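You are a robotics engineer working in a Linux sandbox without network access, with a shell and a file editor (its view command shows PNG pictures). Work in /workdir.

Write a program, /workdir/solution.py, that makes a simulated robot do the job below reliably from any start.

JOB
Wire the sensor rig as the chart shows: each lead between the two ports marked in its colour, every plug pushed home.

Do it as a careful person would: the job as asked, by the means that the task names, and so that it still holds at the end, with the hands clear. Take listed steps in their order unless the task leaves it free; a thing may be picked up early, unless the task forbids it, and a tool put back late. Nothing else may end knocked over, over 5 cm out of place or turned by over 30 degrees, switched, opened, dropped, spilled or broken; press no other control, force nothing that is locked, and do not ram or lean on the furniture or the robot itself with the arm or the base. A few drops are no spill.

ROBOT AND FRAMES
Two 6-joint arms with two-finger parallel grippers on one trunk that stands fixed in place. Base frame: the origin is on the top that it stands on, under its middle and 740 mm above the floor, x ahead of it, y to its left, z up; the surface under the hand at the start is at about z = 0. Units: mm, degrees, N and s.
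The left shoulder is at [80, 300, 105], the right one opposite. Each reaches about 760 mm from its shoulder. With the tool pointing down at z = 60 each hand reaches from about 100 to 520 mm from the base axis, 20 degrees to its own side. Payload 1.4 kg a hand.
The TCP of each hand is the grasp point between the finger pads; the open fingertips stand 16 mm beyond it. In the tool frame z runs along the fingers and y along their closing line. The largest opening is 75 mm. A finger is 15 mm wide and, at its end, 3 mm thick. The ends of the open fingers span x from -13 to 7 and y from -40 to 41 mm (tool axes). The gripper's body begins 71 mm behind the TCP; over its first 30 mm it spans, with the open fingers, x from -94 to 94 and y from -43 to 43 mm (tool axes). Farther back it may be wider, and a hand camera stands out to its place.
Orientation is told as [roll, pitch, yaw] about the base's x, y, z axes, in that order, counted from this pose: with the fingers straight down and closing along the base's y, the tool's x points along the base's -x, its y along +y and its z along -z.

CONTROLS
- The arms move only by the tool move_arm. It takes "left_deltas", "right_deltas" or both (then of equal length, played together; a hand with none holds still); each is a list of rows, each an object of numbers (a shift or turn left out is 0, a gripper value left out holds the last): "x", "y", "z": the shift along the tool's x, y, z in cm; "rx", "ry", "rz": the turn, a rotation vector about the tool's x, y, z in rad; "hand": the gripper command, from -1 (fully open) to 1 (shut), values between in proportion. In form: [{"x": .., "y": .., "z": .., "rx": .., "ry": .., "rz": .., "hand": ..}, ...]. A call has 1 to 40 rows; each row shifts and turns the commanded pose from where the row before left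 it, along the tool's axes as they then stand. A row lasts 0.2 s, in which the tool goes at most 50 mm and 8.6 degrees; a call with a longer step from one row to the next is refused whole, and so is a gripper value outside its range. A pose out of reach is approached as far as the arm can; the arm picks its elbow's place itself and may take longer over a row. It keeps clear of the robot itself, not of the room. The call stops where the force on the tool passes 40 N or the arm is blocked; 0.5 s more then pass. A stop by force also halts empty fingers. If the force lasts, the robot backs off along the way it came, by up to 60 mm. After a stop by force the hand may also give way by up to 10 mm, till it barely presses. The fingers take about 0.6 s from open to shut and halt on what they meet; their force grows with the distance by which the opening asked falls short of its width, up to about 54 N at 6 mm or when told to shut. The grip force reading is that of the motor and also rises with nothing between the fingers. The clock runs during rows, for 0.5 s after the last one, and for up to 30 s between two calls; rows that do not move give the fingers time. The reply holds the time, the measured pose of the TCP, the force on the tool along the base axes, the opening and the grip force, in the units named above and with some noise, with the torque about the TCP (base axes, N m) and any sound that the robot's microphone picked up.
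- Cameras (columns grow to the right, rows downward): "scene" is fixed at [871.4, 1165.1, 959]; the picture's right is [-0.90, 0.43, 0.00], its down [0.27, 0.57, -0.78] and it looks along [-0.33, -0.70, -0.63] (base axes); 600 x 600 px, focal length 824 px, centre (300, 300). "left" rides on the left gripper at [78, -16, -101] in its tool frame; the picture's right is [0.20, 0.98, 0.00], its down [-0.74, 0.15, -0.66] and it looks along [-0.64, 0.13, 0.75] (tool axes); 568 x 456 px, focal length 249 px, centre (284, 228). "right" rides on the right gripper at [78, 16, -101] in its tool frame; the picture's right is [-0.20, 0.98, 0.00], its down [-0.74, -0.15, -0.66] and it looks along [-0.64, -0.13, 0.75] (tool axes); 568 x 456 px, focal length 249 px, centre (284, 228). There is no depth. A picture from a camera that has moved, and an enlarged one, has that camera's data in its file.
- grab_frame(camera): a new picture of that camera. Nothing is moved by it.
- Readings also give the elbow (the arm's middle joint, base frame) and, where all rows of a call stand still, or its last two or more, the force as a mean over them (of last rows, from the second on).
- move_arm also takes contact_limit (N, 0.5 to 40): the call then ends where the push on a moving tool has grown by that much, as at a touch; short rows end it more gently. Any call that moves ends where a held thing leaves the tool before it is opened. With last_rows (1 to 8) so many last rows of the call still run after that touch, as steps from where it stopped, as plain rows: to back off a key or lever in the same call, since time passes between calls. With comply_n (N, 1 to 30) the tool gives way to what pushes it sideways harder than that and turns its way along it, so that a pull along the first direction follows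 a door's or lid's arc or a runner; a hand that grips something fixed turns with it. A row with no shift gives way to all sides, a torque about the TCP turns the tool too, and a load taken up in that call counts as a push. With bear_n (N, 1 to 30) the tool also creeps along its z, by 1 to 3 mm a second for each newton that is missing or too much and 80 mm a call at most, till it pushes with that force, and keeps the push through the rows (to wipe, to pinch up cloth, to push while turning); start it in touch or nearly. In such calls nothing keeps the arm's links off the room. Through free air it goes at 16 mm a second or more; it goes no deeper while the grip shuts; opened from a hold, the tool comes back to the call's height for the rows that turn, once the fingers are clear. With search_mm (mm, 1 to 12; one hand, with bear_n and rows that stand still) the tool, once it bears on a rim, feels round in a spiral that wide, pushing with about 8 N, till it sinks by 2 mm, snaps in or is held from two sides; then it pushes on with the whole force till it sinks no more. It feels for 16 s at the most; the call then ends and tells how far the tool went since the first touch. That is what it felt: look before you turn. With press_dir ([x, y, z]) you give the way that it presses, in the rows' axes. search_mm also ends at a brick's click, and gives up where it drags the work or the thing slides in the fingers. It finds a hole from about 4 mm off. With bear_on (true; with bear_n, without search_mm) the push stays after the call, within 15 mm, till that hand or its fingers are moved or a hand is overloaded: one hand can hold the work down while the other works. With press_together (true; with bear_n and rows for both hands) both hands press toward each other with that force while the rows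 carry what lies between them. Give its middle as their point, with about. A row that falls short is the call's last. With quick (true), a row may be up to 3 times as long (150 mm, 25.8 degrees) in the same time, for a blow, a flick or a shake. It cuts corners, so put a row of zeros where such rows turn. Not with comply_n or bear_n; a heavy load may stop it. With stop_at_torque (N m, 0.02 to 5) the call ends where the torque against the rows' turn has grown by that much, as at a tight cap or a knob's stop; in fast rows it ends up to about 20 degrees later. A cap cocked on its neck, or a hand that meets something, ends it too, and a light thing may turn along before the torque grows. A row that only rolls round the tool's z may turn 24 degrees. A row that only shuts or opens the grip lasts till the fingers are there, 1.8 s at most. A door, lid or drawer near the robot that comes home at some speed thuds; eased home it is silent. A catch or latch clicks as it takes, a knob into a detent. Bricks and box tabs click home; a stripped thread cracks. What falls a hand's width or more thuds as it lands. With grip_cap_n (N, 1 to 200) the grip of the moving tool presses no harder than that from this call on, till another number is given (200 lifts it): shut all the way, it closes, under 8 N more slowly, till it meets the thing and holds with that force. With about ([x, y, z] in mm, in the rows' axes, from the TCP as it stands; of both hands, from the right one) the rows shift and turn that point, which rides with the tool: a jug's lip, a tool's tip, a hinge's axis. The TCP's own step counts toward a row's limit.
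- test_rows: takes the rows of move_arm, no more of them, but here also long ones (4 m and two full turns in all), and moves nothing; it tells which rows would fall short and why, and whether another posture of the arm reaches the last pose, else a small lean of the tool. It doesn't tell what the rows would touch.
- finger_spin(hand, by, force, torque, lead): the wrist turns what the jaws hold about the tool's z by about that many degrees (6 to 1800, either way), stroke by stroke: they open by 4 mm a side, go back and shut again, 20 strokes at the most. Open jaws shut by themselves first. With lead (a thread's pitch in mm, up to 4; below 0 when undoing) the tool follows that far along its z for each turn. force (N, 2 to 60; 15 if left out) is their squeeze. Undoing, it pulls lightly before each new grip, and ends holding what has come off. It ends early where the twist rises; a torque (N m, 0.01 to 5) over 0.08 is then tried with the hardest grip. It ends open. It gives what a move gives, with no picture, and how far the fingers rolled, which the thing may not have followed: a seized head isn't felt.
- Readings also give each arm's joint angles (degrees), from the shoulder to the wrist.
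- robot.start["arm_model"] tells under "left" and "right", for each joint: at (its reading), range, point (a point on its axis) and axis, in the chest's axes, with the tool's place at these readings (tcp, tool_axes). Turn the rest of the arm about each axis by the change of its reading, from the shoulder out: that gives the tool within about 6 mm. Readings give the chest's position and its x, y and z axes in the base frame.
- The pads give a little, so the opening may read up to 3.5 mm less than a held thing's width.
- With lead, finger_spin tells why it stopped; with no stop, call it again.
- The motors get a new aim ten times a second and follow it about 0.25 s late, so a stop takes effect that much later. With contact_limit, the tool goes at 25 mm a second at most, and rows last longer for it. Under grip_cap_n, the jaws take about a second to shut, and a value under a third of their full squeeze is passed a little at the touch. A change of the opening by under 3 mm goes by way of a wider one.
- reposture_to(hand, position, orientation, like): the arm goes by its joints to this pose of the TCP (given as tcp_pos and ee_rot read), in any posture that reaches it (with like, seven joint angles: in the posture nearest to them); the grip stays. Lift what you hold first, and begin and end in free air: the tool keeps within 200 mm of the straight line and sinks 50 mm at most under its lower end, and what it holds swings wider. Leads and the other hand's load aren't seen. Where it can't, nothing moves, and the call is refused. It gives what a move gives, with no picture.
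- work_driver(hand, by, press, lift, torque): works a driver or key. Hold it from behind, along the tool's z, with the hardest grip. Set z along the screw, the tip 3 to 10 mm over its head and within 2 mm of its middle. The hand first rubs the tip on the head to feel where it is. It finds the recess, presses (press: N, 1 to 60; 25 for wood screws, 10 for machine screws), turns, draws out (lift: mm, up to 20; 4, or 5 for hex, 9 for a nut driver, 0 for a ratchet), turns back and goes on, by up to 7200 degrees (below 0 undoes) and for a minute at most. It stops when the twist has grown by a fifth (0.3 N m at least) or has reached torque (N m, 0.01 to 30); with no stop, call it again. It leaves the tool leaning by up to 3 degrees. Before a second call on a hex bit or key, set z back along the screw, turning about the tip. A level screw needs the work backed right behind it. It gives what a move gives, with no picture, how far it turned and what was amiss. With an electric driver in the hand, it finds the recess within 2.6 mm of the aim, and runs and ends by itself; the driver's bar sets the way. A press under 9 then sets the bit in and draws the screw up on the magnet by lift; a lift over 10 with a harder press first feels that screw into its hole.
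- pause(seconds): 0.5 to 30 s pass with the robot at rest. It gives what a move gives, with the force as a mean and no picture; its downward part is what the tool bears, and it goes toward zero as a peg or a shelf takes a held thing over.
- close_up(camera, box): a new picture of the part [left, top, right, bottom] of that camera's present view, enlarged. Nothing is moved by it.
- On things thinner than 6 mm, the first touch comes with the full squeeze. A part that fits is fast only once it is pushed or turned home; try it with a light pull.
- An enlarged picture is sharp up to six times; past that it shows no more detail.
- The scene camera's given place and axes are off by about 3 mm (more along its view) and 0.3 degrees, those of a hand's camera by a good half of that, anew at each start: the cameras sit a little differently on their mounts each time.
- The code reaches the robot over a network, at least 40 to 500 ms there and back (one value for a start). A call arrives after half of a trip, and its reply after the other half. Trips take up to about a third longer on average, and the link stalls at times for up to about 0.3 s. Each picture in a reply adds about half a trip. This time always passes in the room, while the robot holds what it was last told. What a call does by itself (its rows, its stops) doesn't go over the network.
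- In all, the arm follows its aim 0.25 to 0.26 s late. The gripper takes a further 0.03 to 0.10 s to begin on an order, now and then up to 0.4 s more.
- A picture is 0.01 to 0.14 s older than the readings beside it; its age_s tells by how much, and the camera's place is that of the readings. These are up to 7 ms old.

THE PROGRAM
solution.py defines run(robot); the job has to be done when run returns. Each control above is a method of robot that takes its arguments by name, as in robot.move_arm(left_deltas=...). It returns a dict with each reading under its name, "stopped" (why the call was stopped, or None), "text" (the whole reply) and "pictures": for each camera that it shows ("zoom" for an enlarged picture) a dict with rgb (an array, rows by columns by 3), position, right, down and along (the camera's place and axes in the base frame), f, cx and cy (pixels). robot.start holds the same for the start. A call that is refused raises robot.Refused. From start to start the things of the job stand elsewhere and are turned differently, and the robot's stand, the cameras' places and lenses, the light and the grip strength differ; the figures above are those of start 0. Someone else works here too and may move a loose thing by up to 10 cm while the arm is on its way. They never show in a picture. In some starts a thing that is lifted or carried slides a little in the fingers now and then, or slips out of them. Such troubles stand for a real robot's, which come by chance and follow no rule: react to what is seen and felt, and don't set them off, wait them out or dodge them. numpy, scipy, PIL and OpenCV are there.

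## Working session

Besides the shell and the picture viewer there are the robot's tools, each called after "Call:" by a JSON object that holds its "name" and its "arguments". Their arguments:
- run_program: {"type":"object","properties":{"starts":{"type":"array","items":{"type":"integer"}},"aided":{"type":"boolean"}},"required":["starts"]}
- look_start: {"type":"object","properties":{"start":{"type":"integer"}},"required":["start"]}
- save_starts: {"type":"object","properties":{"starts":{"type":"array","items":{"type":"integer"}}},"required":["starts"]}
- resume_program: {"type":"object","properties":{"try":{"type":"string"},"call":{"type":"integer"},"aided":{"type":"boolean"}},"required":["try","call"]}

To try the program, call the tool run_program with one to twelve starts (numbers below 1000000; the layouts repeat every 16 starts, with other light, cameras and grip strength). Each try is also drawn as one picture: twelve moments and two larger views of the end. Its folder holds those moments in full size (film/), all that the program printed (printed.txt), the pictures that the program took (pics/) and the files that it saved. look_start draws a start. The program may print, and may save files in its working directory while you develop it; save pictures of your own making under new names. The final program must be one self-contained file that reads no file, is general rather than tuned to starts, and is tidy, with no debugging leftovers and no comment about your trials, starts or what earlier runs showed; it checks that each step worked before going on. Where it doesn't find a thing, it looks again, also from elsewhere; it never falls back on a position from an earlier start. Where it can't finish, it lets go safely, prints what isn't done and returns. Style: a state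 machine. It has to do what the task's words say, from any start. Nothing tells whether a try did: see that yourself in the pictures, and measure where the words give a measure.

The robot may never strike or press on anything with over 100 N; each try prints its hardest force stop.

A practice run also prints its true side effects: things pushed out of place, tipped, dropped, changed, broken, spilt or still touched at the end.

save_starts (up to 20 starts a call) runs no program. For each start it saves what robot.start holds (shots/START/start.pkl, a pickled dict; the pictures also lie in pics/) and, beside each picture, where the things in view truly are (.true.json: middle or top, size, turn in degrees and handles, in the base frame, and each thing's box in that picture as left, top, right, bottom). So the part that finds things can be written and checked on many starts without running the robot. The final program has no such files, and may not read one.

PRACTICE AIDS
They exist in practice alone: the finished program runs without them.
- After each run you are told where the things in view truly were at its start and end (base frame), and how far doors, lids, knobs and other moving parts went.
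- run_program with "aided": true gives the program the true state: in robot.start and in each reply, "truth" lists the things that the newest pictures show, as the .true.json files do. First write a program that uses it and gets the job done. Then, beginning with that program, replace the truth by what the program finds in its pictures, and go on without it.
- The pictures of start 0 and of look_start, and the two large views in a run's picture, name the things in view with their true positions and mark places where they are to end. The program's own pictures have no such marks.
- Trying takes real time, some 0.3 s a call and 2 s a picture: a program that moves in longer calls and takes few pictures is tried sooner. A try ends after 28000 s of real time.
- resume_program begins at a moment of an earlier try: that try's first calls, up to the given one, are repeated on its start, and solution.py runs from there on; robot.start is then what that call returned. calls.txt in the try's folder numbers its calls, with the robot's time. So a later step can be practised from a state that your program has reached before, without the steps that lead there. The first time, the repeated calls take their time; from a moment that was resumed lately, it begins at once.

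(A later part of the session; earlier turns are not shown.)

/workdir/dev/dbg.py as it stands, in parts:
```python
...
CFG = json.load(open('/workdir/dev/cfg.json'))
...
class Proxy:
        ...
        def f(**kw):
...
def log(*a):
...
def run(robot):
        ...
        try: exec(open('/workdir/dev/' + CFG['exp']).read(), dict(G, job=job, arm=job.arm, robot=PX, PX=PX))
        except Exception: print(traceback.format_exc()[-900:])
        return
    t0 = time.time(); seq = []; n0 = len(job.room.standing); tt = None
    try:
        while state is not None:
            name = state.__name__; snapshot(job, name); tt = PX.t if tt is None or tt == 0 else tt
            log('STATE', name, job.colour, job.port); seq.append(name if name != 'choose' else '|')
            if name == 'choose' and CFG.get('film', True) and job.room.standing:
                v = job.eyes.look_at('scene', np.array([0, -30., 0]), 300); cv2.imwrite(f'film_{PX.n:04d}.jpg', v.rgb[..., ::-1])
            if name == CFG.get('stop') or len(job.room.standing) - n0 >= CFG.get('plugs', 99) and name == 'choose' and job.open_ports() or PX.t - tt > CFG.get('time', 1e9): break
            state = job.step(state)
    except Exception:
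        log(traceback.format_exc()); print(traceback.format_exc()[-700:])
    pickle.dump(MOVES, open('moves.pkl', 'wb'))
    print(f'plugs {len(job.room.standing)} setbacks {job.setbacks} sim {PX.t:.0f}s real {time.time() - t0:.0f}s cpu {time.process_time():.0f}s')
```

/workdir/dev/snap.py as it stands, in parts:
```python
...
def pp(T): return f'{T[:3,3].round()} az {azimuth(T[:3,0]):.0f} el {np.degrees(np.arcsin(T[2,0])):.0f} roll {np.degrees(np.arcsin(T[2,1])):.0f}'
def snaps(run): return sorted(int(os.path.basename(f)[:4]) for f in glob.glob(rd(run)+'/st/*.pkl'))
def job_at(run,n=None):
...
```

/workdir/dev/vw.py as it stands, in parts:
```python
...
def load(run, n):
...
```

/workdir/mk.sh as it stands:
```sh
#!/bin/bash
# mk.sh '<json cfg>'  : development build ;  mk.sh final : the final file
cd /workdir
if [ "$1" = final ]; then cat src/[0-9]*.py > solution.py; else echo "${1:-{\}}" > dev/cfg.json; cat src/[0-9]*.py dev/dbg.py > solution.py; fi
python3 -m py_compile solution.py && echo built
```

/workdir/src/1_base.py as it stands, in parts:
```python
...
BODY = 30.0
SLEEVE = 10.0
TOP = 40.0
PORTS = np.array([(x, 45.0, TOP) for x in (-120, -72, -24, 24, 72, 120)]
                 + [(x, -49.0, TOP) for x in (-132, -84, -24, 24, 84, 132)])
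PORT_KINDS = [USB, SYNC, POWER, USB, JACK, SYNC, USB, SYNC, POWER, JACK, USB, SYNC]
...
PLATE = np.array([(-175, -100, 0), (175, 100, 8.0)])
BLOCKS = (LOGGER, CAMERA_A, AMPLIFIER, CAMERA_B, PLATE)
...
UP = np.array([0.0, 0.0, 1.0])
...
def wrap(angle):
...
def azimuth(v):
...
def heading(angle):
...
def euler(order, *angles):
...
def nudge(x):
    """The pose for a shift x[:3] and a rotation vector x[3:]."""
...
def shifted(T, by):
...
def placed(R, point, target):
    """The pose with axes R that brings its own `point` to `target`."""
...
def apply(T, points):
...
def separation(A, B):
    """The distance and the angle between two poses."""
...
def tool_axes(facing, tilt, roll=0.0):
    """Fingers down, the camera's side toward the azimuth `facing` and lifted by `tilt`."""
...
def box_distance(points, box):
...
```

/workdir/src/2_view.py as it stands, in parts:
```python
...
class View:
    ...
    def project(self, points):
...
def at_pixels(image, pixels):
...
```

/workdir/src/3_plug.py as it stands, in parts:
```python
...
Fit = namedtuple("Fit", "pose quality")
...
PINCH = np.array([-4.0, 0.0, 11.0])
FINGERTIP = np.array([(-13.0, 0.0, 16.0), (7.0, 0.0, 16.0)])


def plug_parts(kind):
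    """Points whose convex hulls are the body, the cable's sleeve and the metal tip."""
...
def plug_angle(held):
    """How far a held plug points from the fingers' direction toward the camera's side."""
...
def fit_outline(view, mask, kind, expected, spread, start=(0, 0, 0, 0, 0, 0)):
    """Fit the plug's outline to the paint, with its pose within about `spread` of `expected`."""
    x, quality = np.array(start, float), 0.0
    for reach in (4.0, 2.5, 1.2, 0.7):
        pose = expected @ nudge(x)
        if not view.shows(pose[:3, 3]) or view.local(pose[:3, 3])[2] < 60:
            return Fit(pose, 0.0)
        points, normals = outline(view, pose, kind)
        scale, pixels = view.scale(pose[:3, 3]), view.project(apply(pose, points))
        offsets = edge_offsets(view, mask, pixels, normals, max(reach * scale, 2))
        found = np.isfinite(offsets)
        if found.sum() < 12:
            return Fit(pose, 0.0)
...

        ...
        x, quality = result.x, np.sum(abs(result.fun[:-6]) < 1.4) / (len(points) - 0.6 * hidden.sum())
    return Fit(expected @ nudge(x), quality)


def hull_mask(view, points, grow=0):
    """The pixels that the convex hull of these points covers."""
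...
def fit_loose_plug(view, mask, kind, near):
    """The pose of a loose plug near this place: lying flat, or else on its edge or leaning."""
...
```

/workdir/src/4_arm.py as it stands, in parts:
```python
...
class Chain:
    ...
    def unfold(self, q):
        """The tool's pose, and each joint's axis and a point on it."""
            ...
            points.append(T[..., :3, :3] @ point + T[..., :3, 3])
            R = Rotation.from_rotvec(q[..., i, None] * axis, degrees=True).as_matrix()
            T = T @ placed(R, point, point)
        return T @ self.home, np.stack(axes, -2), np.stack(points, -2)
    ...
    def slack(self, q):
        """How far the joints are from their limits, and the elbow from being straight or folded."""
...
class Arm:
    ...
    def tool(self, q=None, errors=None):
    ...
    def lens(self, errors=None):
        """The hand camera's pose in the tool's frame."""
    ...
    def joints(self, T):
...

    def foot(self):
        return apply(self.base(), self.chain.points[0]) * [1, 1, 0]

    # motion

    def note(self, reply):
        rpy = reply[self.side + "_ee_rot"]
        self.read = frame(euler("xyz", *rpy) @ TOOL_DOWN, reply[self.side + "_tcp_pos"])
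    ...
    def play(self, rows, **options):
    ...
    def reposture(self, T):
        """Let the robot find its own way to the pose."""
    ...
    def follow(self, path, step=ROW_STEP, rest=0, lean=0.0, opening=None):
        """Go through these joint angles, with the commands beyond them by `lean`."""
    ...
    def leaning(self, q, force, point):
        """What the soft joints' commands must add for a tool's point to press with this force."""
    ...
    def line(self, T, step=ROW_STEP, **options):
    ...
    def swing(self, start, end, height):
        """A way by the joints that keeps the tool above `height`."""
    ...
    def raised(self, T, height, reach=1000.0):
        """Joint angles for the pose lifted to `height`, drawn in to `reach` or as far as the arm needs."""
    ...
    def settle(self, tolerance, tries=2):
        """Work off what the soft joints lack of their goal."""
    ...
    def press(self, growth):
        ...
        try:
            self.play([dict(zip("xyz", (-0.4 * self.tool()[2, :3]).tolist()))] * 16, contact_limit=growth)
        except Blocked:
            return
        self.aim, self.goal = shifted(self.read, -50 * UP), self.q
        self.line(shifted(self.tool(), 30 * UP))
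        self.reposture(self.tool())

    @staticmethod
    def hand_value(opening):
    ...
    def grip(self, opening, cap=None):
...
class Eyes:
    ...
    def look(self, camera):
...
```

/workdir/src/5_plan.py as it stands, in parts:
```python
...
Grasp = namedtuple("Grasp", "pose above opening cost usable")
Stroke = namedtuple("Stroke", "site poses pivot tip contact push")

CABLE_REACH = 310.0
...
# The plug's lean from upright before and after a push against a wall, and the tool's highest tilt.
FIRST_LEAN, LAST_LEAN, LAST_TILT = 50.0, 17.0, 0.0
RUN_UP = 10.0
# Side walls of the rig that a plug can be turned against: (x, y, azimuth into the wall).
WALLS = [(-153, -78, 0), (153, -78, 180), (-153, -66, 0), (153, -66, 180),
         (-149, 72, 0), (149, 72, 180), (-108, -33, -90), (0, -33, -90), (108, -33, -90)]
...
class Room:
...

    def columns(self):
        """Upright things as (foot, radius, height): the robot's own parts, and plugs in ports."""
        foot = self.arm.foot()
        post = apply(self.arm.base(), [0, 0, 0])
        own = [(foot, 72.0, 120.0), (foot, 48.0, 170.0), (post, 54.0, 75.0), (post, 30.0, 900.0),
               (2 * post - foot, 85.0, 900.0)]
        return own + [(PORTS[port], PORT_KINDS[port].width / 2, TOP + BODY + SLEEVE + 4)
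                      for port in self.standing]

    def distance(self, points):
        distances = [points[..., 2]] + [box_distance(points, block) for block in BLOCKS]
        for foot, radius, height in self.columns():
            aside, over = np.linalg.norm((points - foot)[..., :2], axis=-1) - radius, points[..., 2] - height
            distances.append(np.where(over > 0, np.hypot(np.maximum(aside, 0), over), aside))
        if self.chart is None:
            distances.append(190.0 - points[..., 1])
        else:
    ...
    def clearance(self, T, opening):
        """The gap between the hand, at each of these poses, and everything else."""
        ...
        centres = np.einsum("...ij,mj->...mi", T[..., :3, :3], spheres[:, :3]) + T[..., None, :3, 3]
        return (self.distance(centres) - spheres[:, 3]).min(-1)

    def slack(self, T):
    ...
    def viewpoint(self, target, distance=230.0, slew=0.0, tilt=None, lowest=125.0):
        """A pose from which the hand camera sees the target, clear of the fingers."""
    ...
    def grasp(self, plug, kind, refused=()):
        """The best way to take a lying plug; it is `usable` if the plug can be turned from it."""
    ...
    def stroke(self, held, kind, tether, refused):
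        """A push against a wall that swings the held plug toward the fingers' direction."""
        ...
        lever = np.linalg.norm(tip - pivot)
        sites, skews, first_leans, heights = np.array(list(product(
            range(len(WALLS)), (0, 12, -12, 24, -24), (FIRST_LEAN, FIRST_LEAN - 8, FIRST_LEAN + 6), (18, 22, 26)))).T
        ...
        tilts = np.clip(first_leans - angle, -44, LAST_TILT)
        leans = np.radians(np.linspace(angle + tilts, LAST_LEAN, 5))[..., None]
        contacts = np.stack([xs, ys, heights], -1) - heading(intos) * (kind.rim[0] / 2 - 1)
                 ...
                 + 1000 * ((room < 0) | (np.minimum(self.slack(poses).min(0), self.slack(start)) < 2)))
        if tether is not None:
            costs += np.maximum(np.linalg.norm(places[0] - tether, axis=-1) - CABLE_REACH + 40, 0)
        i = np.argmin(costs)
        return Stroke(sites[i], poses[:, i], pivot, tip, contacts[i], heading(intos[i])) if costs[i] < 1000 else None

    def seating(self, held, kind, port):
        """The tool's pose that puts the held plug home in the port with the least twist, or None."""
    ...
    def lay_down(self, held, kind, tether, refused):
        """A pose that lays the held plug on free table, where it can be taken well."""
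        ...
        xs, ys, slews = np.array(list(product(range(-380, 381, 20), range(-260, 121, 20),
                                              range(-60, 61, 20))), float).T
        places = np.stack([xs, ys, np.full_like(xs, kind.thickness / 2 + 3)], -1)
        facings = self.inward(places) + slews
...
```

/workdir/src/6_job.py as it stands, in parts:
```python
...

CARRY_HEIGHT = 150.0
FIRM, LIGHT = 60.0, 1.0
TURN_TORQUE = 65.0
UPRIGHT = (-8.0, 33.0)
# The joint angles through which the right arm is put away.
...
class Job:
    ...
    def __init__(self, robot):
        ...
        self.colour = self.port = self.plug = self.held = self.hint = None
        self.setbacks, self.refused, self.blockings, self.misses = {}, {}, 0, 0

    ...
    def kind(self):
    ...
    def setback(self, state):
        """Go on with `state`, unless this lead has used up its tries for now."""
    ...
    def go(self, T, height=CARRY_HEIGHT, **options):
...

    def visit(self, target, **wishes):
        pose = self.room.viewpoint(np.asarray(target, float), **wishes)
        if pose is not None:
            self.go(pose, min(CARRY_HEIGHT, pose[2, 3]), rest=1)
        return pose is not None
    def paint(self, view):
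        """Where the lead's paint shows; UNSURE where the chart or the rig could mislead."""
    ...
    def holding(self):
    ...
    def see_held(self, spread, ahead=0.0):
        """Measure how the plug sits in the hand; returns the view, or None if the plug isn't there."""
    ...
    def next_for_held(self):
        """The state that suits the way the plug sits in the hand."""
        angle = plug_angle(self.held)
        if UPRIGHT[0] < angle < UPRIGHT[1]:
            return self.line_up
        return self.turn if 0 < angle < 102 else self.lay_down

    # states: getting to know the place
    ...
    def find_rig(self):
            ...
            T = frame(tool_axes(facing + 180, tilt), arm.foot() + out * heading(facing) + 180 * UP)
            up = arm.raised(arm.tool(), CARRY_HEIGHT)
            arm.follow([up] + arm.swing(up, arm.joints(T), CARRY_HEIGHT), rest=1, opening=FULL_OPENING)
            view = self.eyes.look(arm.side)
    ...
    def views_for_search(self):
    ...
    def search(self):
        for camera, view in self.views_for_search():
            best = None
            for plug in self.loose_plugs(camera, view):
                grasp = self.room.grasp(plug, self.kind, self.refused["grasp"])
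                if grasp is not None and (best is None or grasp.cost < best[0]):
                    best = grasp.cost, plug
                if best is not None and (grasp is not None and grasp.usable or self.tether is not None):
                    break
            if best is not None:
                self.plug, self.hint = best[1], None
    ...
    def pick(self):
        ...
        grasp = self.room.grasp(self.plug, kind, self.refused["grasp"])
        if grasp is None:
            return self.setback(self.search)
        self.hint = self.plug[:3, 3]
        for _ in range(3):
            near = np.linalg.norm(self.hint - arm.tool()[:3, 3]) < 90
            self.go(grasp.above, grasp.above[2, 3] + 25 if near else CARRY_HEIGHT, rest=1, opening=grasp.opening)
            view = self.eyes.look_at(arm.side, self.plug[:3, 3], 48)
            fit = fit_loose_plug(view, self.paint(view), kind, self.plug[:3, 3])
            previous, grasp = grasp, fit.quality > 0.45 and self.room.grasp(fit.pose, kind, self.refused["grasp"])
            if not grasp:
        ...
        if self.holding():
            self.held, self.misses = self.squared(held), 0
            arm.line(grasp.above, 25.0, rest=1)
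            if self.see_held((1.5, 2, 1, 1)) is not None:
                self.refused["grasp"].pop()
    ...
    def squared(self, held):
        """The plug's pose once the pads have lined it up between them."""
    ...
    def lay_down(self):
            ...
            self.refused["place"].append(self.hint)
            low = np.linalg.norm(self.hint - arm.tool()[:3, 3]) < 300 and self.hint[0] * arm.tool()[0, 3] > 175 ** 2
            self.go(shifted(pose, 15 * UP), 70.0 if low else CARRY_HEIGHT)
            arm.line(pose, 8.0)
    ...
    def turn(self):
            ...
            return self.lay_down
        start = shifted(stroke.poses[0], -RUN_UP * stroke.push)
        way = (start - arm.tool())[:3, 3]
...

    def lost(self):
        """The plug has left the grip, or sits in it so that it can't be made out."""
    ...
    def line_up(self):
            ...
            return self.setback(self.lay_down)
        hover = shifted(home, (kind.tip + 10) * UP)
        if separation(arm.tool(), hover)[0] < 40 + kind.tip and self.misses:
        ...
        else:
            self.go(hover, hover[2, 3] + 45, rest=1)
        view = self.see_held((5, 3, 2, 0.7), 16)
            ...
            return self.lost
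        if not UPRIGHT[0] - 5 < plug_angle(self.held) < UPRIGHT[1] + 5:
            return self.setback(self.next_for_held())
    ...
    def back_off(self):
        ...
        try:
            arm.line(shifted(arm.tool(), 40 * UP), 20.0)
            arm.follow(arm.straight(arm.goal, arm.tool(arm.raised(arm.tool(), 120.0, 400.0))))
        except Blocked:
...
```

```bash
cd /workdir; cp -r src src_029; python3 - <<'E'
import re
def sub(f,a,b,n=1):
    s=open(f).read(); assert s.count(a)>=1,(f,a); open(f,'w').write(s.replace(a,b) if n==0 else s.replace(a,b,n))
P='src/3_plug.py'
sub(P,'''    return Fit(expected @ nudge(x), quality)


def hull_mask''','''    pose = expected @ nudge(x)
    ahead, behind = at_pixels(mask, view.project(apply(pose, BEYOND_ENDS))).mean(1)
    return Fit(pose, quality * (1.0 if behind > ahead + 0.1 else 0.5))


def hull_mask''')
sub(P,'''FINGERTIP = np.array([(-13.0, 0.0, 16.0), (7.0, 0.0, 16.0)])
''','''FINGERTIP = np.array([(-13.0, 0.0, 16.0), (7.0, 0.0, 16.0)])
# Points on a plug's axis before and behind its body: only the cable's end shows the paint.
BEYOND_ENDS = np.array([[(end * x, 0.0, 0.0) for x in range(18, 29, 2)] for end in (1, -1)])
''')
A='src/4_arm.py'
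sub(A,'''        try:
            self.play([dict(zip("xyz", (-0.4 * self.tool()[2, :3]).tolist()))] * 16, contact_limit=growth)
        except Blocked:
            return
        self.aim, self.goal = shifted(self.read, -50 * UP), self.q
        self.line(shifted(self.tool(), 30 * UP))
        self.reposture(self.tool())
''','''        try:
            for limit in (growth, 1.0, 0.5):
                self.play([dict(zip("xyz", (-0.4 * self.tool()[2, :3]).tolist()))] * 12, contact_limit=limit)
        except Blocked:
            return
        self.reposture(self.tool())
''')
sub(A,'''    def foot(self):
        return apply(self.base(), self.chain.points[0]) * [1, 1, 0]
''','''    def foot(self):
        return apply(self.base(), self.chain.points[0]) * [1, 1, 0]

    def wrist_motors(self, T):
        """Where the fourth and the fifth joint's motors are when the tool is at this pose."""
        return apply(self.base(), self.chain.unfold(self.joints(T))[2][..., 3:5, :])
''')
R='src/5_plan.py'
s=open(R).read()
a=s.index('    def columns(self):'); b=s.index('        if self.chart is None:')
s=s[:a]+'''    def columns(self):
        """Round things as (foot, radius, height, lean): the robot's own parts, and plugs in ports."""
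        foot, base = self.arm.foot(), self.arm.base()
        post, other_foot = base[:3, 3], apply(base, self.arm.chain.points[0] * [1, -1, 0])
        own = [(foot, 72.0, 120.0, 0.0), (foot, 48.0, 170.0, 0.0), (other_foot, 85.0, 900.0, 0.0),
               (post, 54.0, 75.0, 0.0), (post + 19 * base[:3, 0], 30.0, 900.0, -0.315 * base[:3, 0])]
        return own + [(PORTS[port], PORT_KINDS[port].width / 2, TOP + BODY + SLEEVE + 4, 0.0)
                      for port in self.standing]

    def distance(self, points):
        distances = [points[..., 2]] + [box_distance(points, block) for block in BLOCKS]
        for foot, radius, height, lean in self.columns():
            aside = np.linalg.norm((points - foot - lean * points[..., 2:])[..., :2], axis=-1) - radius
            over = points[..., 2] - height
            distances.append(np.where(over > 0, np.hypot(np.maximum(aside, 0), over), aside))
'''+s[b:]
open(R,'w').write(s)
sub(R,'''        return (self.distance(centres) - spheres[:, 3]).min(-1)
''','''        return np.minimum((self.distance(centres) - spheres[:, 3]).min(-1),
                          self.distance(self.arm.wrist_motors(T)).min(-1) - MOTOR_RADIUS)
''')
sub(R,'''FIRST_LEAN, LAST_LEAN, LAST_TILT = 50.0, 17.0, 0.0
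RUN_UP = 10.0
''','''FIRST_LEAN, LAST_LEAN, LAST_TILT = 56.0, 8.0, 0.0
MOTOR_RADIUS = 56.0
''')
sub(R,'"site poses pivot tip contact push"','"site outside poses pivot tip contact push"')
s=open(R).read()
a=s.index('        sites, skews, first_leans, heights'); b=s.index('    def seating(self')
s=s[:a]+'''        sites, skews, first_leans, heights, run_ups = np.array(list(product(
            range(len(WALLS)), (0, 12, -12, 24, -24), FIRST_LEAN + np.array([0, -8, 6]), (15, 19, 24), (65, 30)))).T
        sites = sites.astype(int)
        xs, ys, intos = np.array(WALLS, float)[sites].T
        tilts = np.clip(first_leans - angle, -44, LAST_TILT)
        leans = np.radians(np.linspace(angle + tilts + 8, LAST_LEAN, 5))[..., None]
        contacts = np.stack([xs, ys, heights], -1) - heading(intos) * (kind.rim[0] / 2 - 1)
        places = contacts + lever * (np.cos(leans) * UP - np.sin(leans) * heading(intos + skews))
        places[0] += lever * (np.cos(leans[0] - 0.14) - np.cos(leans[0])) * UP - 6 * heading(intos)
        poses = placed(tool_axes(intos + skews, tilts), pivot, places)
        outside = shifted(poses[0], run_ups[:, None] * (0.45 * UP - heading(intos + skews)))
        room = self.clearance(np.array([outside, poses[0], poses[2]]), self.arm.opening).min(0)
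        costs = (np.linalg.norm(places[0] - self.arm.tool()[:3, 3], axis=-1) / 12 + 0.4 * abs(skews)
                 + 0.8 * abs(first_leans - FIRST_LEAN) + heights + 3 * np.maximum(7 - room, 0) - run_ups / 4
                 + 6 * np.sum(sites[:, None] == refused, -1) + 30 * (intos == -90) + 6 * (ys > 0)
                 + 1000 * ((room < 0) | (np.minimum(self.slack(poses).min(0), self.slack(outside)) < 2)))
        if tether is not None:
            costs += np.maximum(np.linalg.norm(places[0] - tether, axis=-1) - CABLE_REACH + 40, 0)
        i = np.argmin(costs)
        if costs[i] > 900:
            return None
        return Stroke(sites[i], outside[i], poses[:, i], pivot, tip, contacts[i], heading(intos[i]))

'''+s[b:]
open(R,'w').write(s)
sub(R,'''        if tether is not None:
            costs += np.maximum(np.linalg.norm(places - tether, axis=1) - CABLE_REACH + 40, 0)
        good =''','''        if tether is not None:
            spans = np.linalg.norm(places - tether, axis=1)
            costs += (np.maximum(spans - CABLE_REACH + 40, 0) + np.maximum(230 - spans, 0) / 4
                      + abs(wrap(facings - azimuth(places - tether))) / 3)
        good =''')
sub(R,"range(-60, 61, 20))), float).T\n        places","range(-80, 81, 20))), float).T\n        places")
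J='src/6_job.py'
sub(J,'CARRY_HEIGHT = 150.0','CARRY_HEIGHT = 190.0')
sub(J,'TURN_TORQUE = 65.0\nUPRIGHT = (-8.0, 33.0)','TURN_TORQUE = 95.0\nUPRIGHT = (-10.0, 19.0)')
sub(J,'''        if UPRIGHT[0] < angle < UPRIGHT[1]:
            return self.line_up
        return self.turn if 0 < angle < 102 else self.lay_down
''','''        if self.upright():
            return self.line_up
        return self.turn if 0 < angle < STEEPEST else self.lay_down

    def upright(self, leeway=0.0):
        """Whether the held plug is near enough to the fingers' direction; a stiff one may be less so."""
        return UPRIGHT[0] - leeway < plug_angle(self.held) < UPRIGHT[1] + leeway + 6 * min(self.stalls, 3)
''')
sub(J,'UPRIGHT = (-10.0, 19.0)','UPRIGHT, STEEPEST = (-10.0, 19.0), 102.0')
sub(J,'self.setbacks, self.refused, self.blockings, self.misses = {}, {}, 0, 0','self.setbacks, self.refused = {}, {}\n        self.blockings = self.misses = self.stalls = 0')
sub(J,'''                if grasp is not None and (best is None or grasp.cost < best[0]):
                    best = grasp.cost, plug
                if best is not None and (grasp is not None and grasp.usable or self.tether is not None):
                    break
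''','''                if grasp is None:
                    continue
                # The farther plug goes first: the other one then swings round toward the robot.
                cost = grasp.cost - 1.2 * np.linalg.norm(plug[:3, 3] - self.arm.foot())
                if best is None or cost < best[0]:
                    best = cost, plug
                if self.tether is not None or hinted:
                    break
''')
sub(J,'''        for camera, view in self.views_for_search():
            best = None''','''        hinted = self.hint is not None
        for camera, view in self.views_for_search():
            best = None''')
sub(J,'''            self.held, self.misses = self.squared(held), 0
            arm.line(grasp.above, 25.0, rest=1)
            if self.see_held((1.5, 2, 1, 1)) is not None:''','''            self.held, self.misses, self.stalls = self.squared(held), 0, 0
            arm.line(grasp.above, 25.0, rest=1)
            if self.holding() and (not 0 < plug_angle(self.held) < STEEPEST or self.see_held((1.5, 2, 1, 1))):''')
s=open(J).read()
a=s.index('        start = shifted(stroke.poses[0], -RUN_UP'); b=s.index('    def lost(self):')
s=s[:a]+'''        if separation(stroke.outside, arm.tool())[0] < 60:
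            arm.line(stroke.outside)
        else:
            self.go(stroke.outside, 110.0 if self.same_side(stroke.outside) else CARRY_HEIGHT)
        arm.line(stroke.poses[0], 20.0, rest=1)
        arm.settle(2.5)
        if not self.holding():
            return self.lost
        arm.grip(0.0, LIGHT)
        lever, path = np.linalg.norm(stroke.tip - stroke.pivot), list(arm.joints(stroke.poses))
        force = TURN_TORQUE * (1 + 0.4 * min(self.stalls, 3)) / lever
        leans = [share * arm.leaning(q, force * stroke.push, stroke.tip) for share, q in zip((0, 1, 1, 1, 1), path)]
        arm.follow(path, 6.0, rest=1, lean=np.array(leans))
        arm.grip(0.0, FIRM)
        gap = (stroke.contact - apply(arm.tool(), stroke.pivot)) @ stroke.push + 0.8 * force
        turned = np.degrees(np.arcsin(np.clip(gap / lever, 0.1, 1)) - np.arcsin(arm.tool()[2, 0]))
        self.held = placed(euler("Y", min(turned - angle, 0)), stroke.pivot, stroke.pivot) @ self.held
        arm.line(shifted(stroke.outside, 10 * UP), 25.0, rest=1)
        if self.see_held((14, 4, 4, 1)) is None:
            return self.lost
        if self.upright() or plug_angle(self.held) + np.degrees(np.arcsin(arm.tool()[2, 0])) < 24 < angle - plug_angle(self.held):
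            return self.next_for_held()
        self.stalls += 1
        self.refused["wall"].append(stroke.site)
        return self.setback(self.next_for_held())

'''+s[b:]
open(J,'w').write(s)
sub(J,'''    def visit(self, target''','''    def same_side(self, T):
        """Whether the hand can get to this pose without passing over the rig."""
        way = np.linspace(self.arm.tool()[:3, 3], T[:3, 3], 10) * [1, 1, 0]
        return box_distance(way, PLATE).min() > 10

    def visit(self, target''')
sub(J,'''            low = np.linalg.norm(self.hint - arm.tool()[:3, 3]) < 300 and self.hint[0] * arm.tool()[0, 3] > 175 ** 2
            self.go(shifted(pose, 15 * UP), 70.0 if low else CARRY_HEIGHT)''','''            self.go(shifted(pose, 15 * UP), 90.0 if self.same_side(pose) else CARRY_HEIGHT)''')
sub(J,'if not UPRIGHT[0] - 5 < plug_angle(self.held) < UPRIGHT[1] + 5:','if not self.upright(6.0):')
sub(J,'hover = shifted(home, (kind.tip + 10) * UP)','hover = shifted(home, (kind.tip + 14) * UP)')
sub(J,'self.go(hover, hover[2, 3] + 45, rest=1)','self.go(hover, rest=1)')
sub(J,'''            arm.line(shifted(arm.tool(), 40 * UP), 20.0)
''','''            ways = shifted(arm.tool(), 40 * UP + np.vstack([np.zeros(3), 30 * heading(np.arange(0, 360, 45))]))
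            arm.line(ways[np.argmax(np.minimum(self.room.clearance(ways, arm.opening), 15))], 20.0)
''')
sub(J,'''            up = arm.raised(arm.tool(), CARRY_HEIGHT)
            arm.follow([up] + arm.swing(up, arm.joints(T), CARRY_HEIGHT), rest=1''','''            up = arm.raised(arm.tool(), 150.0)
            arm.follow([up] + arm.swing(up, arm.joints(T), 150.0), rest=1''')
sub(J,"self.go(pose, min(CARRY_HEIGHT, pose[2, 3]), rest=1)","self.go(pose, CARRY_HEIGHT if self.room.standing else min(150.0, pose[2, 3]), rest=1)")
E
cat > dev/t_a.py <<'E'
from snap import *
for run,n in (('29_5',164),('29_5',178),('29_5',180),('29_5',195),('29_5',200),('29_5',177)):
    j=job_at(run,n); T=j.arm.tool(); print(n,j.room.clearance(T,j.arm.opening), j.room.distance(j.arm.wrist_motors(T)))
for run,n in (('29_2',122),('29_2',128),('29_5',220),('29_5',228),('29_0',102),('29_0',108),('29_0',186),('29_0',194)):
    j=job_at(run,n); t=time.time(); s=j.room.stroke(j.held,j.kind,j.tether,[]); print(run,n,round(plug_angle(j.held)),WALLS[s.site],s.contact,pp(s.outside),'|',pp(s.poses[0]),'|',pp(s.poses[-1]),round(time.time()-t,2))
for run,n in (('29_1',90),('29_2',109),('29_5',194),('29_1',48)):
    j=job_at(run,n); t=time.time(); s=j.room.lay_down(j.held,j.kind,j.tether,[]); print(run,n,round(plug_angle(j.held)),pp(s),round(time.time()-t,2))
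for run,n in (('29_1',85),('29_1',96),('29_2',104),('29_5',65),('29_5',76),('29_1',161),('29_1',166),('29_1',193)):
    v=load(run,n); j=job_at(run,max(k for k in snaps(run) if k<=n)); f=fit_loose_plug(v,j.paint(v),j.kind,j.plug[:3,3]); print(run,n,round(f.quality,2),pp(f.pose))
E
cd dev; python3 t_a.py
```

```text
164 0.4211838868337736 [105.87  56.42]
178 -5.385080344795483 [88.87 50.61]
180 -5.066083748310447 [96.51 50.93]
195 -6.932709329196193 [130.64  89.69]
200 -7.254275116587927 [138.64  99.21]
177 -5.7764921695233085 [82.43 50.22]Traceback (most recent call last):
  File "/workdir/dev/t_a.py", line 5, in <module>
    j=job_at(run,n); t=time.time(); s=j.room.stroke(j.held,j.kind,j.tether,[]); print(run,n,round(plug_angle(j.held)),WALLS[s.site],s.contact,pp(s.outside),'|',pp(s.poses[0]),'|',pp(s.poses[-1]),round(time.time()-t,2))
                                      ~~~~~~~~~~~~~^^^^^^^^^^^^^^^^^^^^^^^^^^^
  File "<string>", line 1099, in stroke
  File "<string>", line 1011, in clearance
  File "<string>", line 790, in wrist_motors
  File "<string>", line 695, in unfold
  File "scipy/spatial/transform/_rotation.pyx", line 1280, in scipy.spatial.transform._rotation.Rotation.from_rotvec
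ValueError: Expected `rot_vec` to have shape (3,) or (N, 3), got (3, 810, 3)
```

```bash
cd /workdir; cat > dev/ed.py <<'E'
def sub(f,a,b,n=1):
    f={'B':'1_base','V':'2_view','P':'3_plug','A':'4_arm','R':'5_plan','J':'6_job'}.get(f,f); f=f if '/' in f else f'/workdir/src/{f}.py'
    s=open(f).read(); assert s.count(a)>=1,(f,a); open(f,'w').write(s.replace(a,b) if n==0 else s.replace(a,b,n))
def cut(f,a,b,new):
    f={'B':'1_base','V':'2_view','P':'3_plug','A':'4_arm','R':'5_plan','J':'6_job'}.get(f,f); f=f if '/' in f else f'/workdir/src/{f}.py'
    s=open(f).read(); i=s.index(a); k=s.index(b,i) if b else len(s); open(f,'w').write(s[:i]+new+s[k:])
E
cd dev; python3 - <<'E'
from ed import *
sub('A','''            R = Rotation.from_rotvec(q[..., i, None] * axis, degrees=True).as_matrix()
''','''            K, angle = np.cross(np.eye(3), axis), np.radians(q[..., i, None, None])
            R = np.eye(3) + np.sin(angle) * K + (1 - np.cos(angle)) * (K @ K)
''')
sub('J','''        if self.upright() or plug_angle(self.held) + np.degrees(np.arcsin(arm.tool()[2, 0])) < 24 < angle - plug_angle(self.held):
''','''        if self.upright() or plug_angle(self.held) < angle - 20:
''')
sub('R','MOTOR_RADIUS = 56.0','MOTOR_RADIUS = 58.0')
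E
python3 t_a.py
```

```text
164 -1.5788161131664964 [105.87  56.42]
178 -7.385080344795838 [88.87 50.61]
180 -7.066083748310845 [96.51 50.93]
195 -6.932709329196726 [130.64  89.69]
200 -7.254275116588133 [138.64  99.21]
177 -7.776492169523692 [82.43 50.22]
29_2 122 81 (-153, -78, 0) [-155.7  -78.    15. ] [-243.  -77.   73.] az 0 el -25 roll 0 | [-178.  -77.   44.] az 0 el -25 roll 0 | [-149.  -77.   57.] az 0 el -25 roll 0 0.6
29_2 128 51 (-153, -78, 0) [-155.7  -78.    15. ] [-216.  -78.   56.] az 0 el 0 roll 0 | [-186.  -78.   42.] az 0 el 0 roll 0 | [-158.  -78.   53.] az 0 el 0 roll 0 0.53
29_5 220 87 (153, -66, 180) [156.15 -66.    15.  ] [270. -67.  86.] az 180 el -31 roll -0 | [205. -67.  57.] az 180 el -31 roll -0 | [155. -67.  82.] az 180 el -31 roll -0 0.49
29_5 228 51 (153, -66, 180) [156.15 -66.    15.  ] [276. -67.  89.] az 180 el 0 roll 0 | [211. -67.  60.] az 180 el 0 roll 0 | [163. -67.  81.] az 180 el 0 roll 0 0.47
29_0 102 86 (153, -78, 180) [156.15 -78.    15.  ] [265. -78.  80.] az 180 el -30 roll 0 | [200. -78.  51.] az 180 el -30 roll 0 | [155. -78.  73.] az 180 el -30 roll 0 0.56
29_0 108 58 (153, -78, 180) [156.15 -78.    15.  ] [271. -78.  80.] az 180 el -2 roll 0 | [206. -78.  51.] az 180 el -2 roll 0 | [161. -78.  73.] az 180 el -2 roll 0 1.08
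29_0 186 75 (-153, -66, 0) [-154.7  -66.    15. ] [-249.  -65.   74.] az 0 el -19 roll 0 | [-184.  -65.   45.] az 0 el -19 roll 0 | [-152.  -65.   60.] az 0 el -19 roll 0 0.6
29_0 194 45 (-153, -66, 0) [-154.7  -66.    15. ] [-217.  -66.   61.] az 0 el 0 roll 0 | [-187.  -66.   47.] az 0 el 0 roll 0 | [-158.  -66.   57.] az 0 el 0 roll 0 0.88
29_1 90 121 [-119. -162.   18.] az -67 el -31 roll 0 0.26
29_2 109 121 [-219. -107.   21.] az -89 el -31 roll 0 0.34
29_5 194 111 [219. -21.  19.] az -161 el -21 roll 0 0.54
29_1 48 105 [-200. -140.   21.] az -25 el -15 roll -0 0.22
29_1 85 0.87 [-225.  124.    7.] az 124 el 2 roll -0
29_1 96 0.71 [-214. -142.    6.] az 137 el 2 roll 0
29_2 104 0.81 [-254.  122.    5.] az 138 el 1 roll 0
29_5 65 0.79 [-205.  130.    5.] az 118 el 1 roll 0
29_5 76 0.83 [-220.    2.    6.] az 124 el -1 roll 0
29_1 161 0.54 [-15.   3.  14.] az 120 el 1 roll -0
29_1 166 0.73 [-13.  -0.  14.] az 119 el 2 roll 0
29_1 193 0.75 [-141. -167.    6.] az 142 el 2 roll -0
```

```bash
cd /workdir/dev; python3 - <<'E'
from ed import *
sub('R','np.linspace(angle + tilts + 8, LAST_LEAN, 5)','np.linspace(angle + tilts, LAST_LEAN, 5)')
sub('R','''        places[0] += lever * (np.cos(leans[0] - 0.14) - np.cos(leans[0])) * UP - 6 * heading(intos)
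''','''        places[0] -= 10 * heading(intos)
''')
sub('/workdir/dev/dbg.py','''            if name == 'choose' and CFG.get('film', True) and job.room.standing:
''','''            if name == 'choose' and CFG.get('survey') and job.room.standing and len(job.room.standing) % CFG['survey'] == 0:
                try:
                    for sl in (-60, 0, 60):
                        job.arm.grip(75.) if sl == -60 else None
                        if job.visit((0, -10, 70), distance=380, slew=sl, tilt=-25, lowest=215): log('  survey', sl, PX.n + 1, pp(job.arm.tool())); job.eyes.look('left')
                except Blocked: log('survey blocked')
            if name == 'choose' and CFG.get('film', True) and job.room.standing:
''')
E
cat > t_a.py <<'E'
from snap import *
for run in ('29_0','29_5'):
    j=job_at(run)
    for sl in (-60,0,60):
        T=j.room.viewpoint(np.array([0,-10,70.]),distance=380,slew=sl,tilt=-25,lowest=215); print(run,sl,pp(T),(T@j.arm.lens())[:3,3],j.arm.joints(T).round())
E
python3 t_a.py; cd ..; ./mk.sh '{"plugs":2,"time":260,"survey":2,"by":{"3":{"order":["green","red","yellow","orange","blue","purple"]},"5":{"order":["green","red","yellow","orange","blue","purple"]},"4":{"order":["blue","red","yellow","orange","green","purple"]},"6":{"order":["orange","red","yellow","blue","green","purple"]}}}'
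```

```text
29_0 -60 [ -3. -93. 224.] az -93 el -25 roll 0 [   7.84 -207.26  282.16] [  4. -10.  91.  81.  72. -44.]
29_0 0 [  54. -106.  253.] az -63 el -25 roll 0 [ 119.9  -199.95  311.47] [ 19. -18.  90.  84.  90.  -2.]
29_0 60 [ 71. -54. 224.] az -33 el -25 roll 0 [ 174.75 -101.84  282.16] [ 32.  -9.  90.  81. 106.  39.]
29_5 -60 [-26. -89. 224.] az -110 el -25 roll 0 [ -50.64 -201.46  280.97] [ 18. -15.  94.  85.  70. -46.]
29_5 0 [  20. -105.  239.] az -80 el -25 roll 0 [  55.5  -214.24  295.63] [ 35. -22.  96.  84.  88.  -2.]
29_5 60 [ 55. -72. 224.] az -50 el -25 roll 0 [ 140.49 -149.58  280.97] [ 50. -14.  94.  85. 105.  41.]
built
```

Call:
{"name": "run_program", "arguments": {"starts": [1,2,3,4,5,6], "aided": true}}

```text
start 1: the program ran to its end; ended at 270 s after 153 calls; force stops 0; side effects: none; picture: runs/030_start1/film.png
truly, at the start (base frame, mm): blue lead middle [522.0, 567.0, 3.0]; blue plug middle [433.0, 490.0, 5.0], turned -39.0 degrees; blue plug middle [464.0, 465.0, 5.0], turned -39.0 degrees; yellow lead middle [633.0, 482.0, 3.0]; yellow plug middle [554.0, 392.0, 6.0], turned -32.0 degrees; yellow plug middle [588.0, 371.0, 6.0], turned -32.0 degrees; red lead middle [680.0, 386.0, 3.0]; red plug middle [590.0, 310.0, 6.0], turned -40.0 degrees; red plug middle [620.0, 284.0, 6.0], turned -40.0 degrees; green lead middle [9.0, -6.0, 3.0]; green plug middle [93.0, 91.0, 7.0], turned -50.0 degrees; green plug middle [119.0, 60.0, 7.0], turned -50.0 degrees; purple lead middle [89.0, -43.0, 3.0]; purple plug middle [186.0, 32.0, 5.0], turned -57.0 degrees; purple plug middle [195.0, -8.0, 5.0], turned -55.0 degrees; orange lead middle [145.0, -126.0, 3.0]
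truly, at the end (base frame, mm): blue lead middle [523.0, 568.0, 3.0]; blue plug middle [433.0, 490.0, 5.0], turned -39.0 degrees; blue plug middle [471.0, 463.0, 5.0], turned -34.0 degrees; yellow lead middle [629.0, 482.0, 3.0]; yellow plug middle [554.0, 392.0, 6.0], turned -33.0 degrees; yellow plug middle [572.0, 377.0, 6.0], turned -36.0 degrees; red lead middle [345.0, 347.0, 41.0]; red plug middle [451.0, 461.0, 6.0], turned -35.0 degrees; red plug middle [355.0, 245.0, 56.0], turned -109.0 degrees; green lead middle [9.0, -6.0, 3.0]; green plug middle [93.0, 91.0, 7.0], turned -50.0 degrees; green plug middle [119.0, 60.0, 7.0], turned -50.0 degrees; purple lead middle [89.0, -43.0, 3.0]; purple plug middle [186.0, 32.0, 5.0], turned -57.0 degrees; purple plug middle [195.0, -8.0, 5.0], turned -55.0 degrees; orange lead middle [145.0, -126.0, 3.0]
plugs 1 setbacks {'red': 8} sim 270s real 463s cpu 35s

start 2: the program ran to its end; ended at 271 s after 123 calls; force stops 0; side effects: red lead a is still touched; red lead is still touched; picture: runs/030_start2/film.png
truly, at the start (base frame, mm): blue lead middle [447.0, 497.0, 3.0]; blue plug middle [351.0, 429.0, 5.0], turned -45.0 degrees; blue plug middle [379.0, 401.0, 5.0], turned -45.0 degrees; yellow lead middle [610.0, 438.0, 3.0]; yellow plug middle [525.0, 354.0, 6.0], turned -36.0 degrees; yellow plug middle [557.0, 330.0, 6.0], turned -36.0 degrees; red lead middle [684.0, 408.0, 3.0]; red plug middle [610.0, 316.0, 6.0], turned -29.0 degrees; red plug middle [644.0, 296.0, 6.0], turned -29.0 degrees; green lead middle [11.0, 127.0, 3.0]; green plug middle [119.0, 195.0, 7.0], turned -67.0 degrees; green plug middle [135.0, 158.0, 7.0], turned -67.0 degrees; purple lead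 middle [111.0, -49.0, 3.0]; purple plug middle [197.0, 32.0, 5.0], turned -56.0 degrees; purple plug middle [219.0, -1.0, 5.0], turned -56.0 degrees; orange lead middle [190.0, -115.0, 3.0]
truly, at the end (base frame, mm): blue lead middle [446.0, 498.0, 3.0]; blue plug middle [351.0, 429.0, 5.0], turned -45.0 degrees; blue plug middle [379.0, 401.0, 5.0], turned -45.0 degrees; yellow lead middle [527.0, 461.0, 4.0]; yellow plug middle [521.0, 335.0, 6.0], turned 7.0 degrees; yellow plug middle [600.0, 361.0, 6.0], turned 25.0 degrees; red lead middle [491.0, 305.0, 95.0]; red plug middle [498.0, 428.0, 72.0], turned -162.0 degrees; red plug middle [421.0, 179.0, 56.0], turned 25.0 degrees; green lead middle [11.0, 127.0, 3.0]; green plug middle [119.0, 195.0, 7.0], turned -67.0 degrees; green plug middle [135.0, 158.0, 7.0], turned -67.0 degrees; purple lead middle [111.0, -49.0, 3.0]; purple plug middle [197.0, 32.0, 5.0], turned -56.0 degrees; purple plug middle [219.0, -1.0, 5.0], turned -56.0 degrees; orange lead middle [190.0, -115.0, 3.0]
plugs 1 setbacks {'red': 3} sim 270s real 482s cpu 31s

start 3: the program ran to its end; ended at 194 s after 100 calls; force stops 0; side effects: none; picture: runs/030_start3/film.png
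truly, at the start (base frame, mm): blue lead middle [506.0, 504.0, 3.0]; blue plug middle [397.0, 461.0, 5.0], turned -59.0 degrees; blue plug middle [417.0, 427.0, 5.0], turned -59.0 degrees; yellow lead middle [644.0, 488.0, 3.0]; yellow plug middle [564.0, 399.0, 6.0], turned -33.0 degrees; yellow plug middle [597.0, 378.0, 6.0], turned -33.0 degrees; red lead middle [700.0, 371.0, 3.0]; red plug middle [595.0, 317.0, 6.0], turned -53.0 degrees; red plug middle [619.0, 285.0, 6.0], turned -53.0 degrees; green plug middle [118.0, 101.0, 7.0], turned -43.0 degrees; purple lead middle [140.0, -52.0, 3.0]; purple plug middle [232.0, 21.0, 5.0], turned -62.0 degrees; purple plug middle [251.0, -15.0, 5.0], turned -62.0 degrees; orange lead middle [292.0, -188.0, 3.0]; orange plug middle [330.0, -74.0, 6.0], turned -28.0 degrees; orange plug middle [365.0, -92.0, 6.0], turned -28.0 degrees
truly, at the end (base frame, mm): blue lead middle [506.0, 504.0, 3.0]; blue plug middle [397.0, 461.0, 5.0], turned -59.0 degrees; blue plug middle [417.0, 427.0, 5.0], turned -59.0 degrees; yellow lead middle [644.0, 488.0, 3.0]; yellow plug middle [564.0, 399.0, 6.0], turned -33.0 degrees; yellow plug middle [597.0, 378.0, 6.0], turned -33.0 degrees; red lead middle [700.0, 371.0, 3.0]; red plug middle [595.0, 317.0, 6.0], turned -53.0 degrees; red plug middle [619.0, 285.0, 6.0], turned -53.0 degrees; green lead middle [387.0, 136.0, 72.0]; green plug middle [353.0, 110.0, 45.0], turned 3.0 degrees; green plug middle [321.0, 211.0, 45.0], turned -46.0 degrees; purple lead middle [140.0, -52.0, 3.0]; purple plug middle [232.0, 21.0, 5.0], turned -62.0 degrees; purple plug middle [251.0, -15.0, 5.0], turned -62.0 degrees; orange lead middle [292.0, -188.0, 3.0]
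plugs 2 setbacks {} sim 194s real 408s cpu 27s

start 4: the program ran to its end; ended at 284 s after 151 calls; force stops 0; side effects: red lead b is still touched; picture: runs/030_start4/film.png
truly, at the start (base frame, mm): blue lead middle [643.0, 517.0, 4.0]; blue plug middle [534.0, 474.0, 5.0], turned -58.0 degrees; blue plug middle [551.0, 449.0, 5.0], turned -66.0 degrees; yellow lead middle [627.0, 467.0, 4.0]; yellow plug middle [543.0, 390.0, 6.0], turned 126.0 degrees; yellow plug middle [564.0, 365.0, 6.0], turned 149.0 degrees; red lead middle [697.0, 418.0, 3.0]; red plug middle [644.0, 312.0, 6.0], turned -15.0 degrees; red plug middle [683.0, 302.0, 6.0], turned -16.0 degrees; green lead middle [40.0, -16.0, 3.0]; green plug middle [127.0, 78.0, 7.0], turned -52.0 degrees; green plug middle [152.0, 46.0, 7.0], turned -52.0 degrees; purple lead middle [129.0, -79.0, 3.0]; purple plug middle [199.0, 16.0, 5.0], turned -46.0 degrees; purple plug middle [227.0, -13.0, 5.0], turned -46.0 degrees; orange lead middle [240.0, -155.0, 3.0]
truly, at the end (base frame, mm): blue lead middle [503.0, 481.0, 6.0]; blue plug middle [452.0, 392.0, 5.0], turned -2.0 degrees; blue plug middle [433.0, 391.0, 13.0], turned -61.0 degrees; yellow lead middle [550.0, 472.0, 3.0]; yellow plug middle [564.0, 355.0, 6.0], turned 16.0 degrees; yellow plug middle [578.0, 356.0, 6.0], turned 8.0 degrees; red lead middle [560.0, 455.0, 53.0]; red plug middle [617.0, 327.0, 6.0], turned 27.0 degrees; red plug middle [497.0, 426.0, 72.0], turned -55.0 degrees; green lead middle [40.0, -16.0, 3.0]; green plug middle [127.0, 78.0, 7.0], turned -52.0 degrees; green plug middle [152.0, 46.0, 7.0], turned -52.0 degrees; purple lead middle [129.0, -79.0, 3.0]; purple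 plug middle [199.0, 16.0, 5.0], turned -46.0 degrees; purple plug middle [227.0, -13.0, 5.0], turned -46.0 degrees; orange lead middle [240.0, -155.0, 3.0]
plugs 0 setbacks {'blue': 12, 'red': 1} sim 284s real 435s cpu 54s

start 5: the program ran to its end; ended at 201 s after 109 calls; force stops 0; side effects: none; picture: runs/030_start5/film.png
truly, at the start (base frame, mm): blue lead middle [518.0, 460.0, 3.0]; blue plug middle [416.0, 402.0, 5.0], turned -51.0 degrees; blue plug middle [442.0, 371.0, 5.0], turned -51.0 degrees; yellow lead middle [579.0, 368.0, 3.0]; yellow plug middle [473.0, 312.0, 6.0], turned -53.0 degrees; yellow plug middle [497.0, 280.0, 6.0], turned -53.0 degrees; red lead middle [634.0, 315.0, 3.0]; red plug middle [531.0, 257.0, 6.0], turned -51.0 degrees; green lead middle [-22.0, -8.0, 3.0]; green plug middle [33.0, 108.0, 7.0], turned -34.0 degrees; green plug middle [66.0, 85.0, 7.0], turned -34.0 degrees; purple lead middle [85.0, -138.0, 3.0]; purple plug middle [181.0, -70.0, 5.0], turned -64.0 degrees; purple plug middle [198.0, -106.0, 5.0], turned -64.0 degrees; orange lead middle [165.0, -280.0, 3.0]; orange plug middle [220.0, -173.0, 6.0], turned -37.0 degrees
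truly, at the end (base frame, mm): blue lead middle [518.0, 460.0, 3.0]; blue plug middle [416.0, 402.0, 5.0], turned -51.0 degrees; blue plug middle [442.0, 371.0, 5.0], turned -51.0 degrees; yellow lead middle [579.0, 368.0, 3.0]; yellow plug middle [473.0, 312.0, 6.0], turned -53.0 degrees; yellow plug middle [497.0, 280.0, 6.0], turned -53.0 degrees; red lead middle [634.0, 315.0, 3.0]; red plug middle [531.0, 257.0, 6.0], turned -51.0 degrees; red plug middle [556.0, 226.0, 6.0], turned -51.0 degrees; green lead middle [311.0, 60.0, 72.0]; green plug middle [283.0, 39.0, 45.0], turned 16.0 degrees; green plug middle [250.0, 140.0, 45.0], turned -53.0 degrees; purple lead middle [85.0, -138.0, 3.0]; purple plug middle [181.0, -70.0, 5.0], turned -64.0 degrees; orange lead middle [165.0, -280.0, 3.0]; orange plug middle [220.0, -173.0, 6.0], turned -37.0 degrees
plugs 2 setbacks {'green': 1} sim 201s real 387s cpu 31s

start 6: the program ran to its end; ended at 177 s after 100 calls; force stops 0; side effects: none; picture: runs/030_start6/film.png
truly, at the start (base frame, mm): blue lead middle [395.0, 432.0, 3.0]; blue plug middle [290.0, 378.0, 5.0], turned -53.0 degrees; blue plug middle [314.0, 346.0, 5.0], turned -53.0 degrees; yellow lead middle [565.0, 406.0, 3.0]; yellow plug middle [470.0, 324.0, 6.0], turned -44.0 degrees; yellow plug middle [503.0, 310.0, 6.0], turned -46.0 degrees; red lead middle [624.0, 333.0, 4.0]; red plug middle [546.0, 247.0, 6.0], turned 135.0 degrees; red plug middle [575.0, 231.0, 6.0], turned 162.0 degrees; green lead middle [-40.0, 20.0, 3.0]; green plug middle [44.0, 117.0, 7.0], turned -50.0 degrees; green plug middle [70.0, 86.0, 7.0], turned -50.0 degrees; purple lead middle [104.0, -164.0, 4.0]; purple plug middle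 [166.0, -65.0, 5.0], turned -40.0 degrees; purple plug middle [196.0, -91.0, 5.0], turned -44.0 degrees; orange lead middle [117.0, -217.0, 3.0]
truly, at the end (base frame, mm): blue lead middle [395.0, 432.0, 3.0]; blue plug middle [290.0, 378.0, 5.0], turned -53.0 degrees; blue plug middle [314.0, 346.0, 5.0], turned -53.0 degrees; yellow lead middle [565.0, 406.0, 3.0]; yellow plug middle [470.0, 324.0, 6.0], turned -44.0 degrees; yellow plug middle [503.0, 310.0, 6.0], turned -46.0 degrees; red lead middle [624.0, 333.0, 4.0]; red plug middle [546.0, 247.0, 6.0], turned 135.0 degrees; red plug middle [575.0, 231.0, 6.0], turned 162.0 degrees; green lead middle [-40.0, 20.0, 3.0]; green plug middle [44.0, 117.0, 7.0], turned -50.0 degrees; purple lead middle [99.0, -161.0, 3.0]; orange lead middle [219.0, 53.0, 75.0]; orange plug middle [174.0, 63.0, 53.0], turned 33.0 degrees; orange plug middle [249.0, 6.0, 53.0], turned -52.0 degrees; wiring chart middle [577.0, 5.0, 133.0], turned -124.0 degrees
plugs 2 setbacks {} sim 176s real 374s cpu 30s
```

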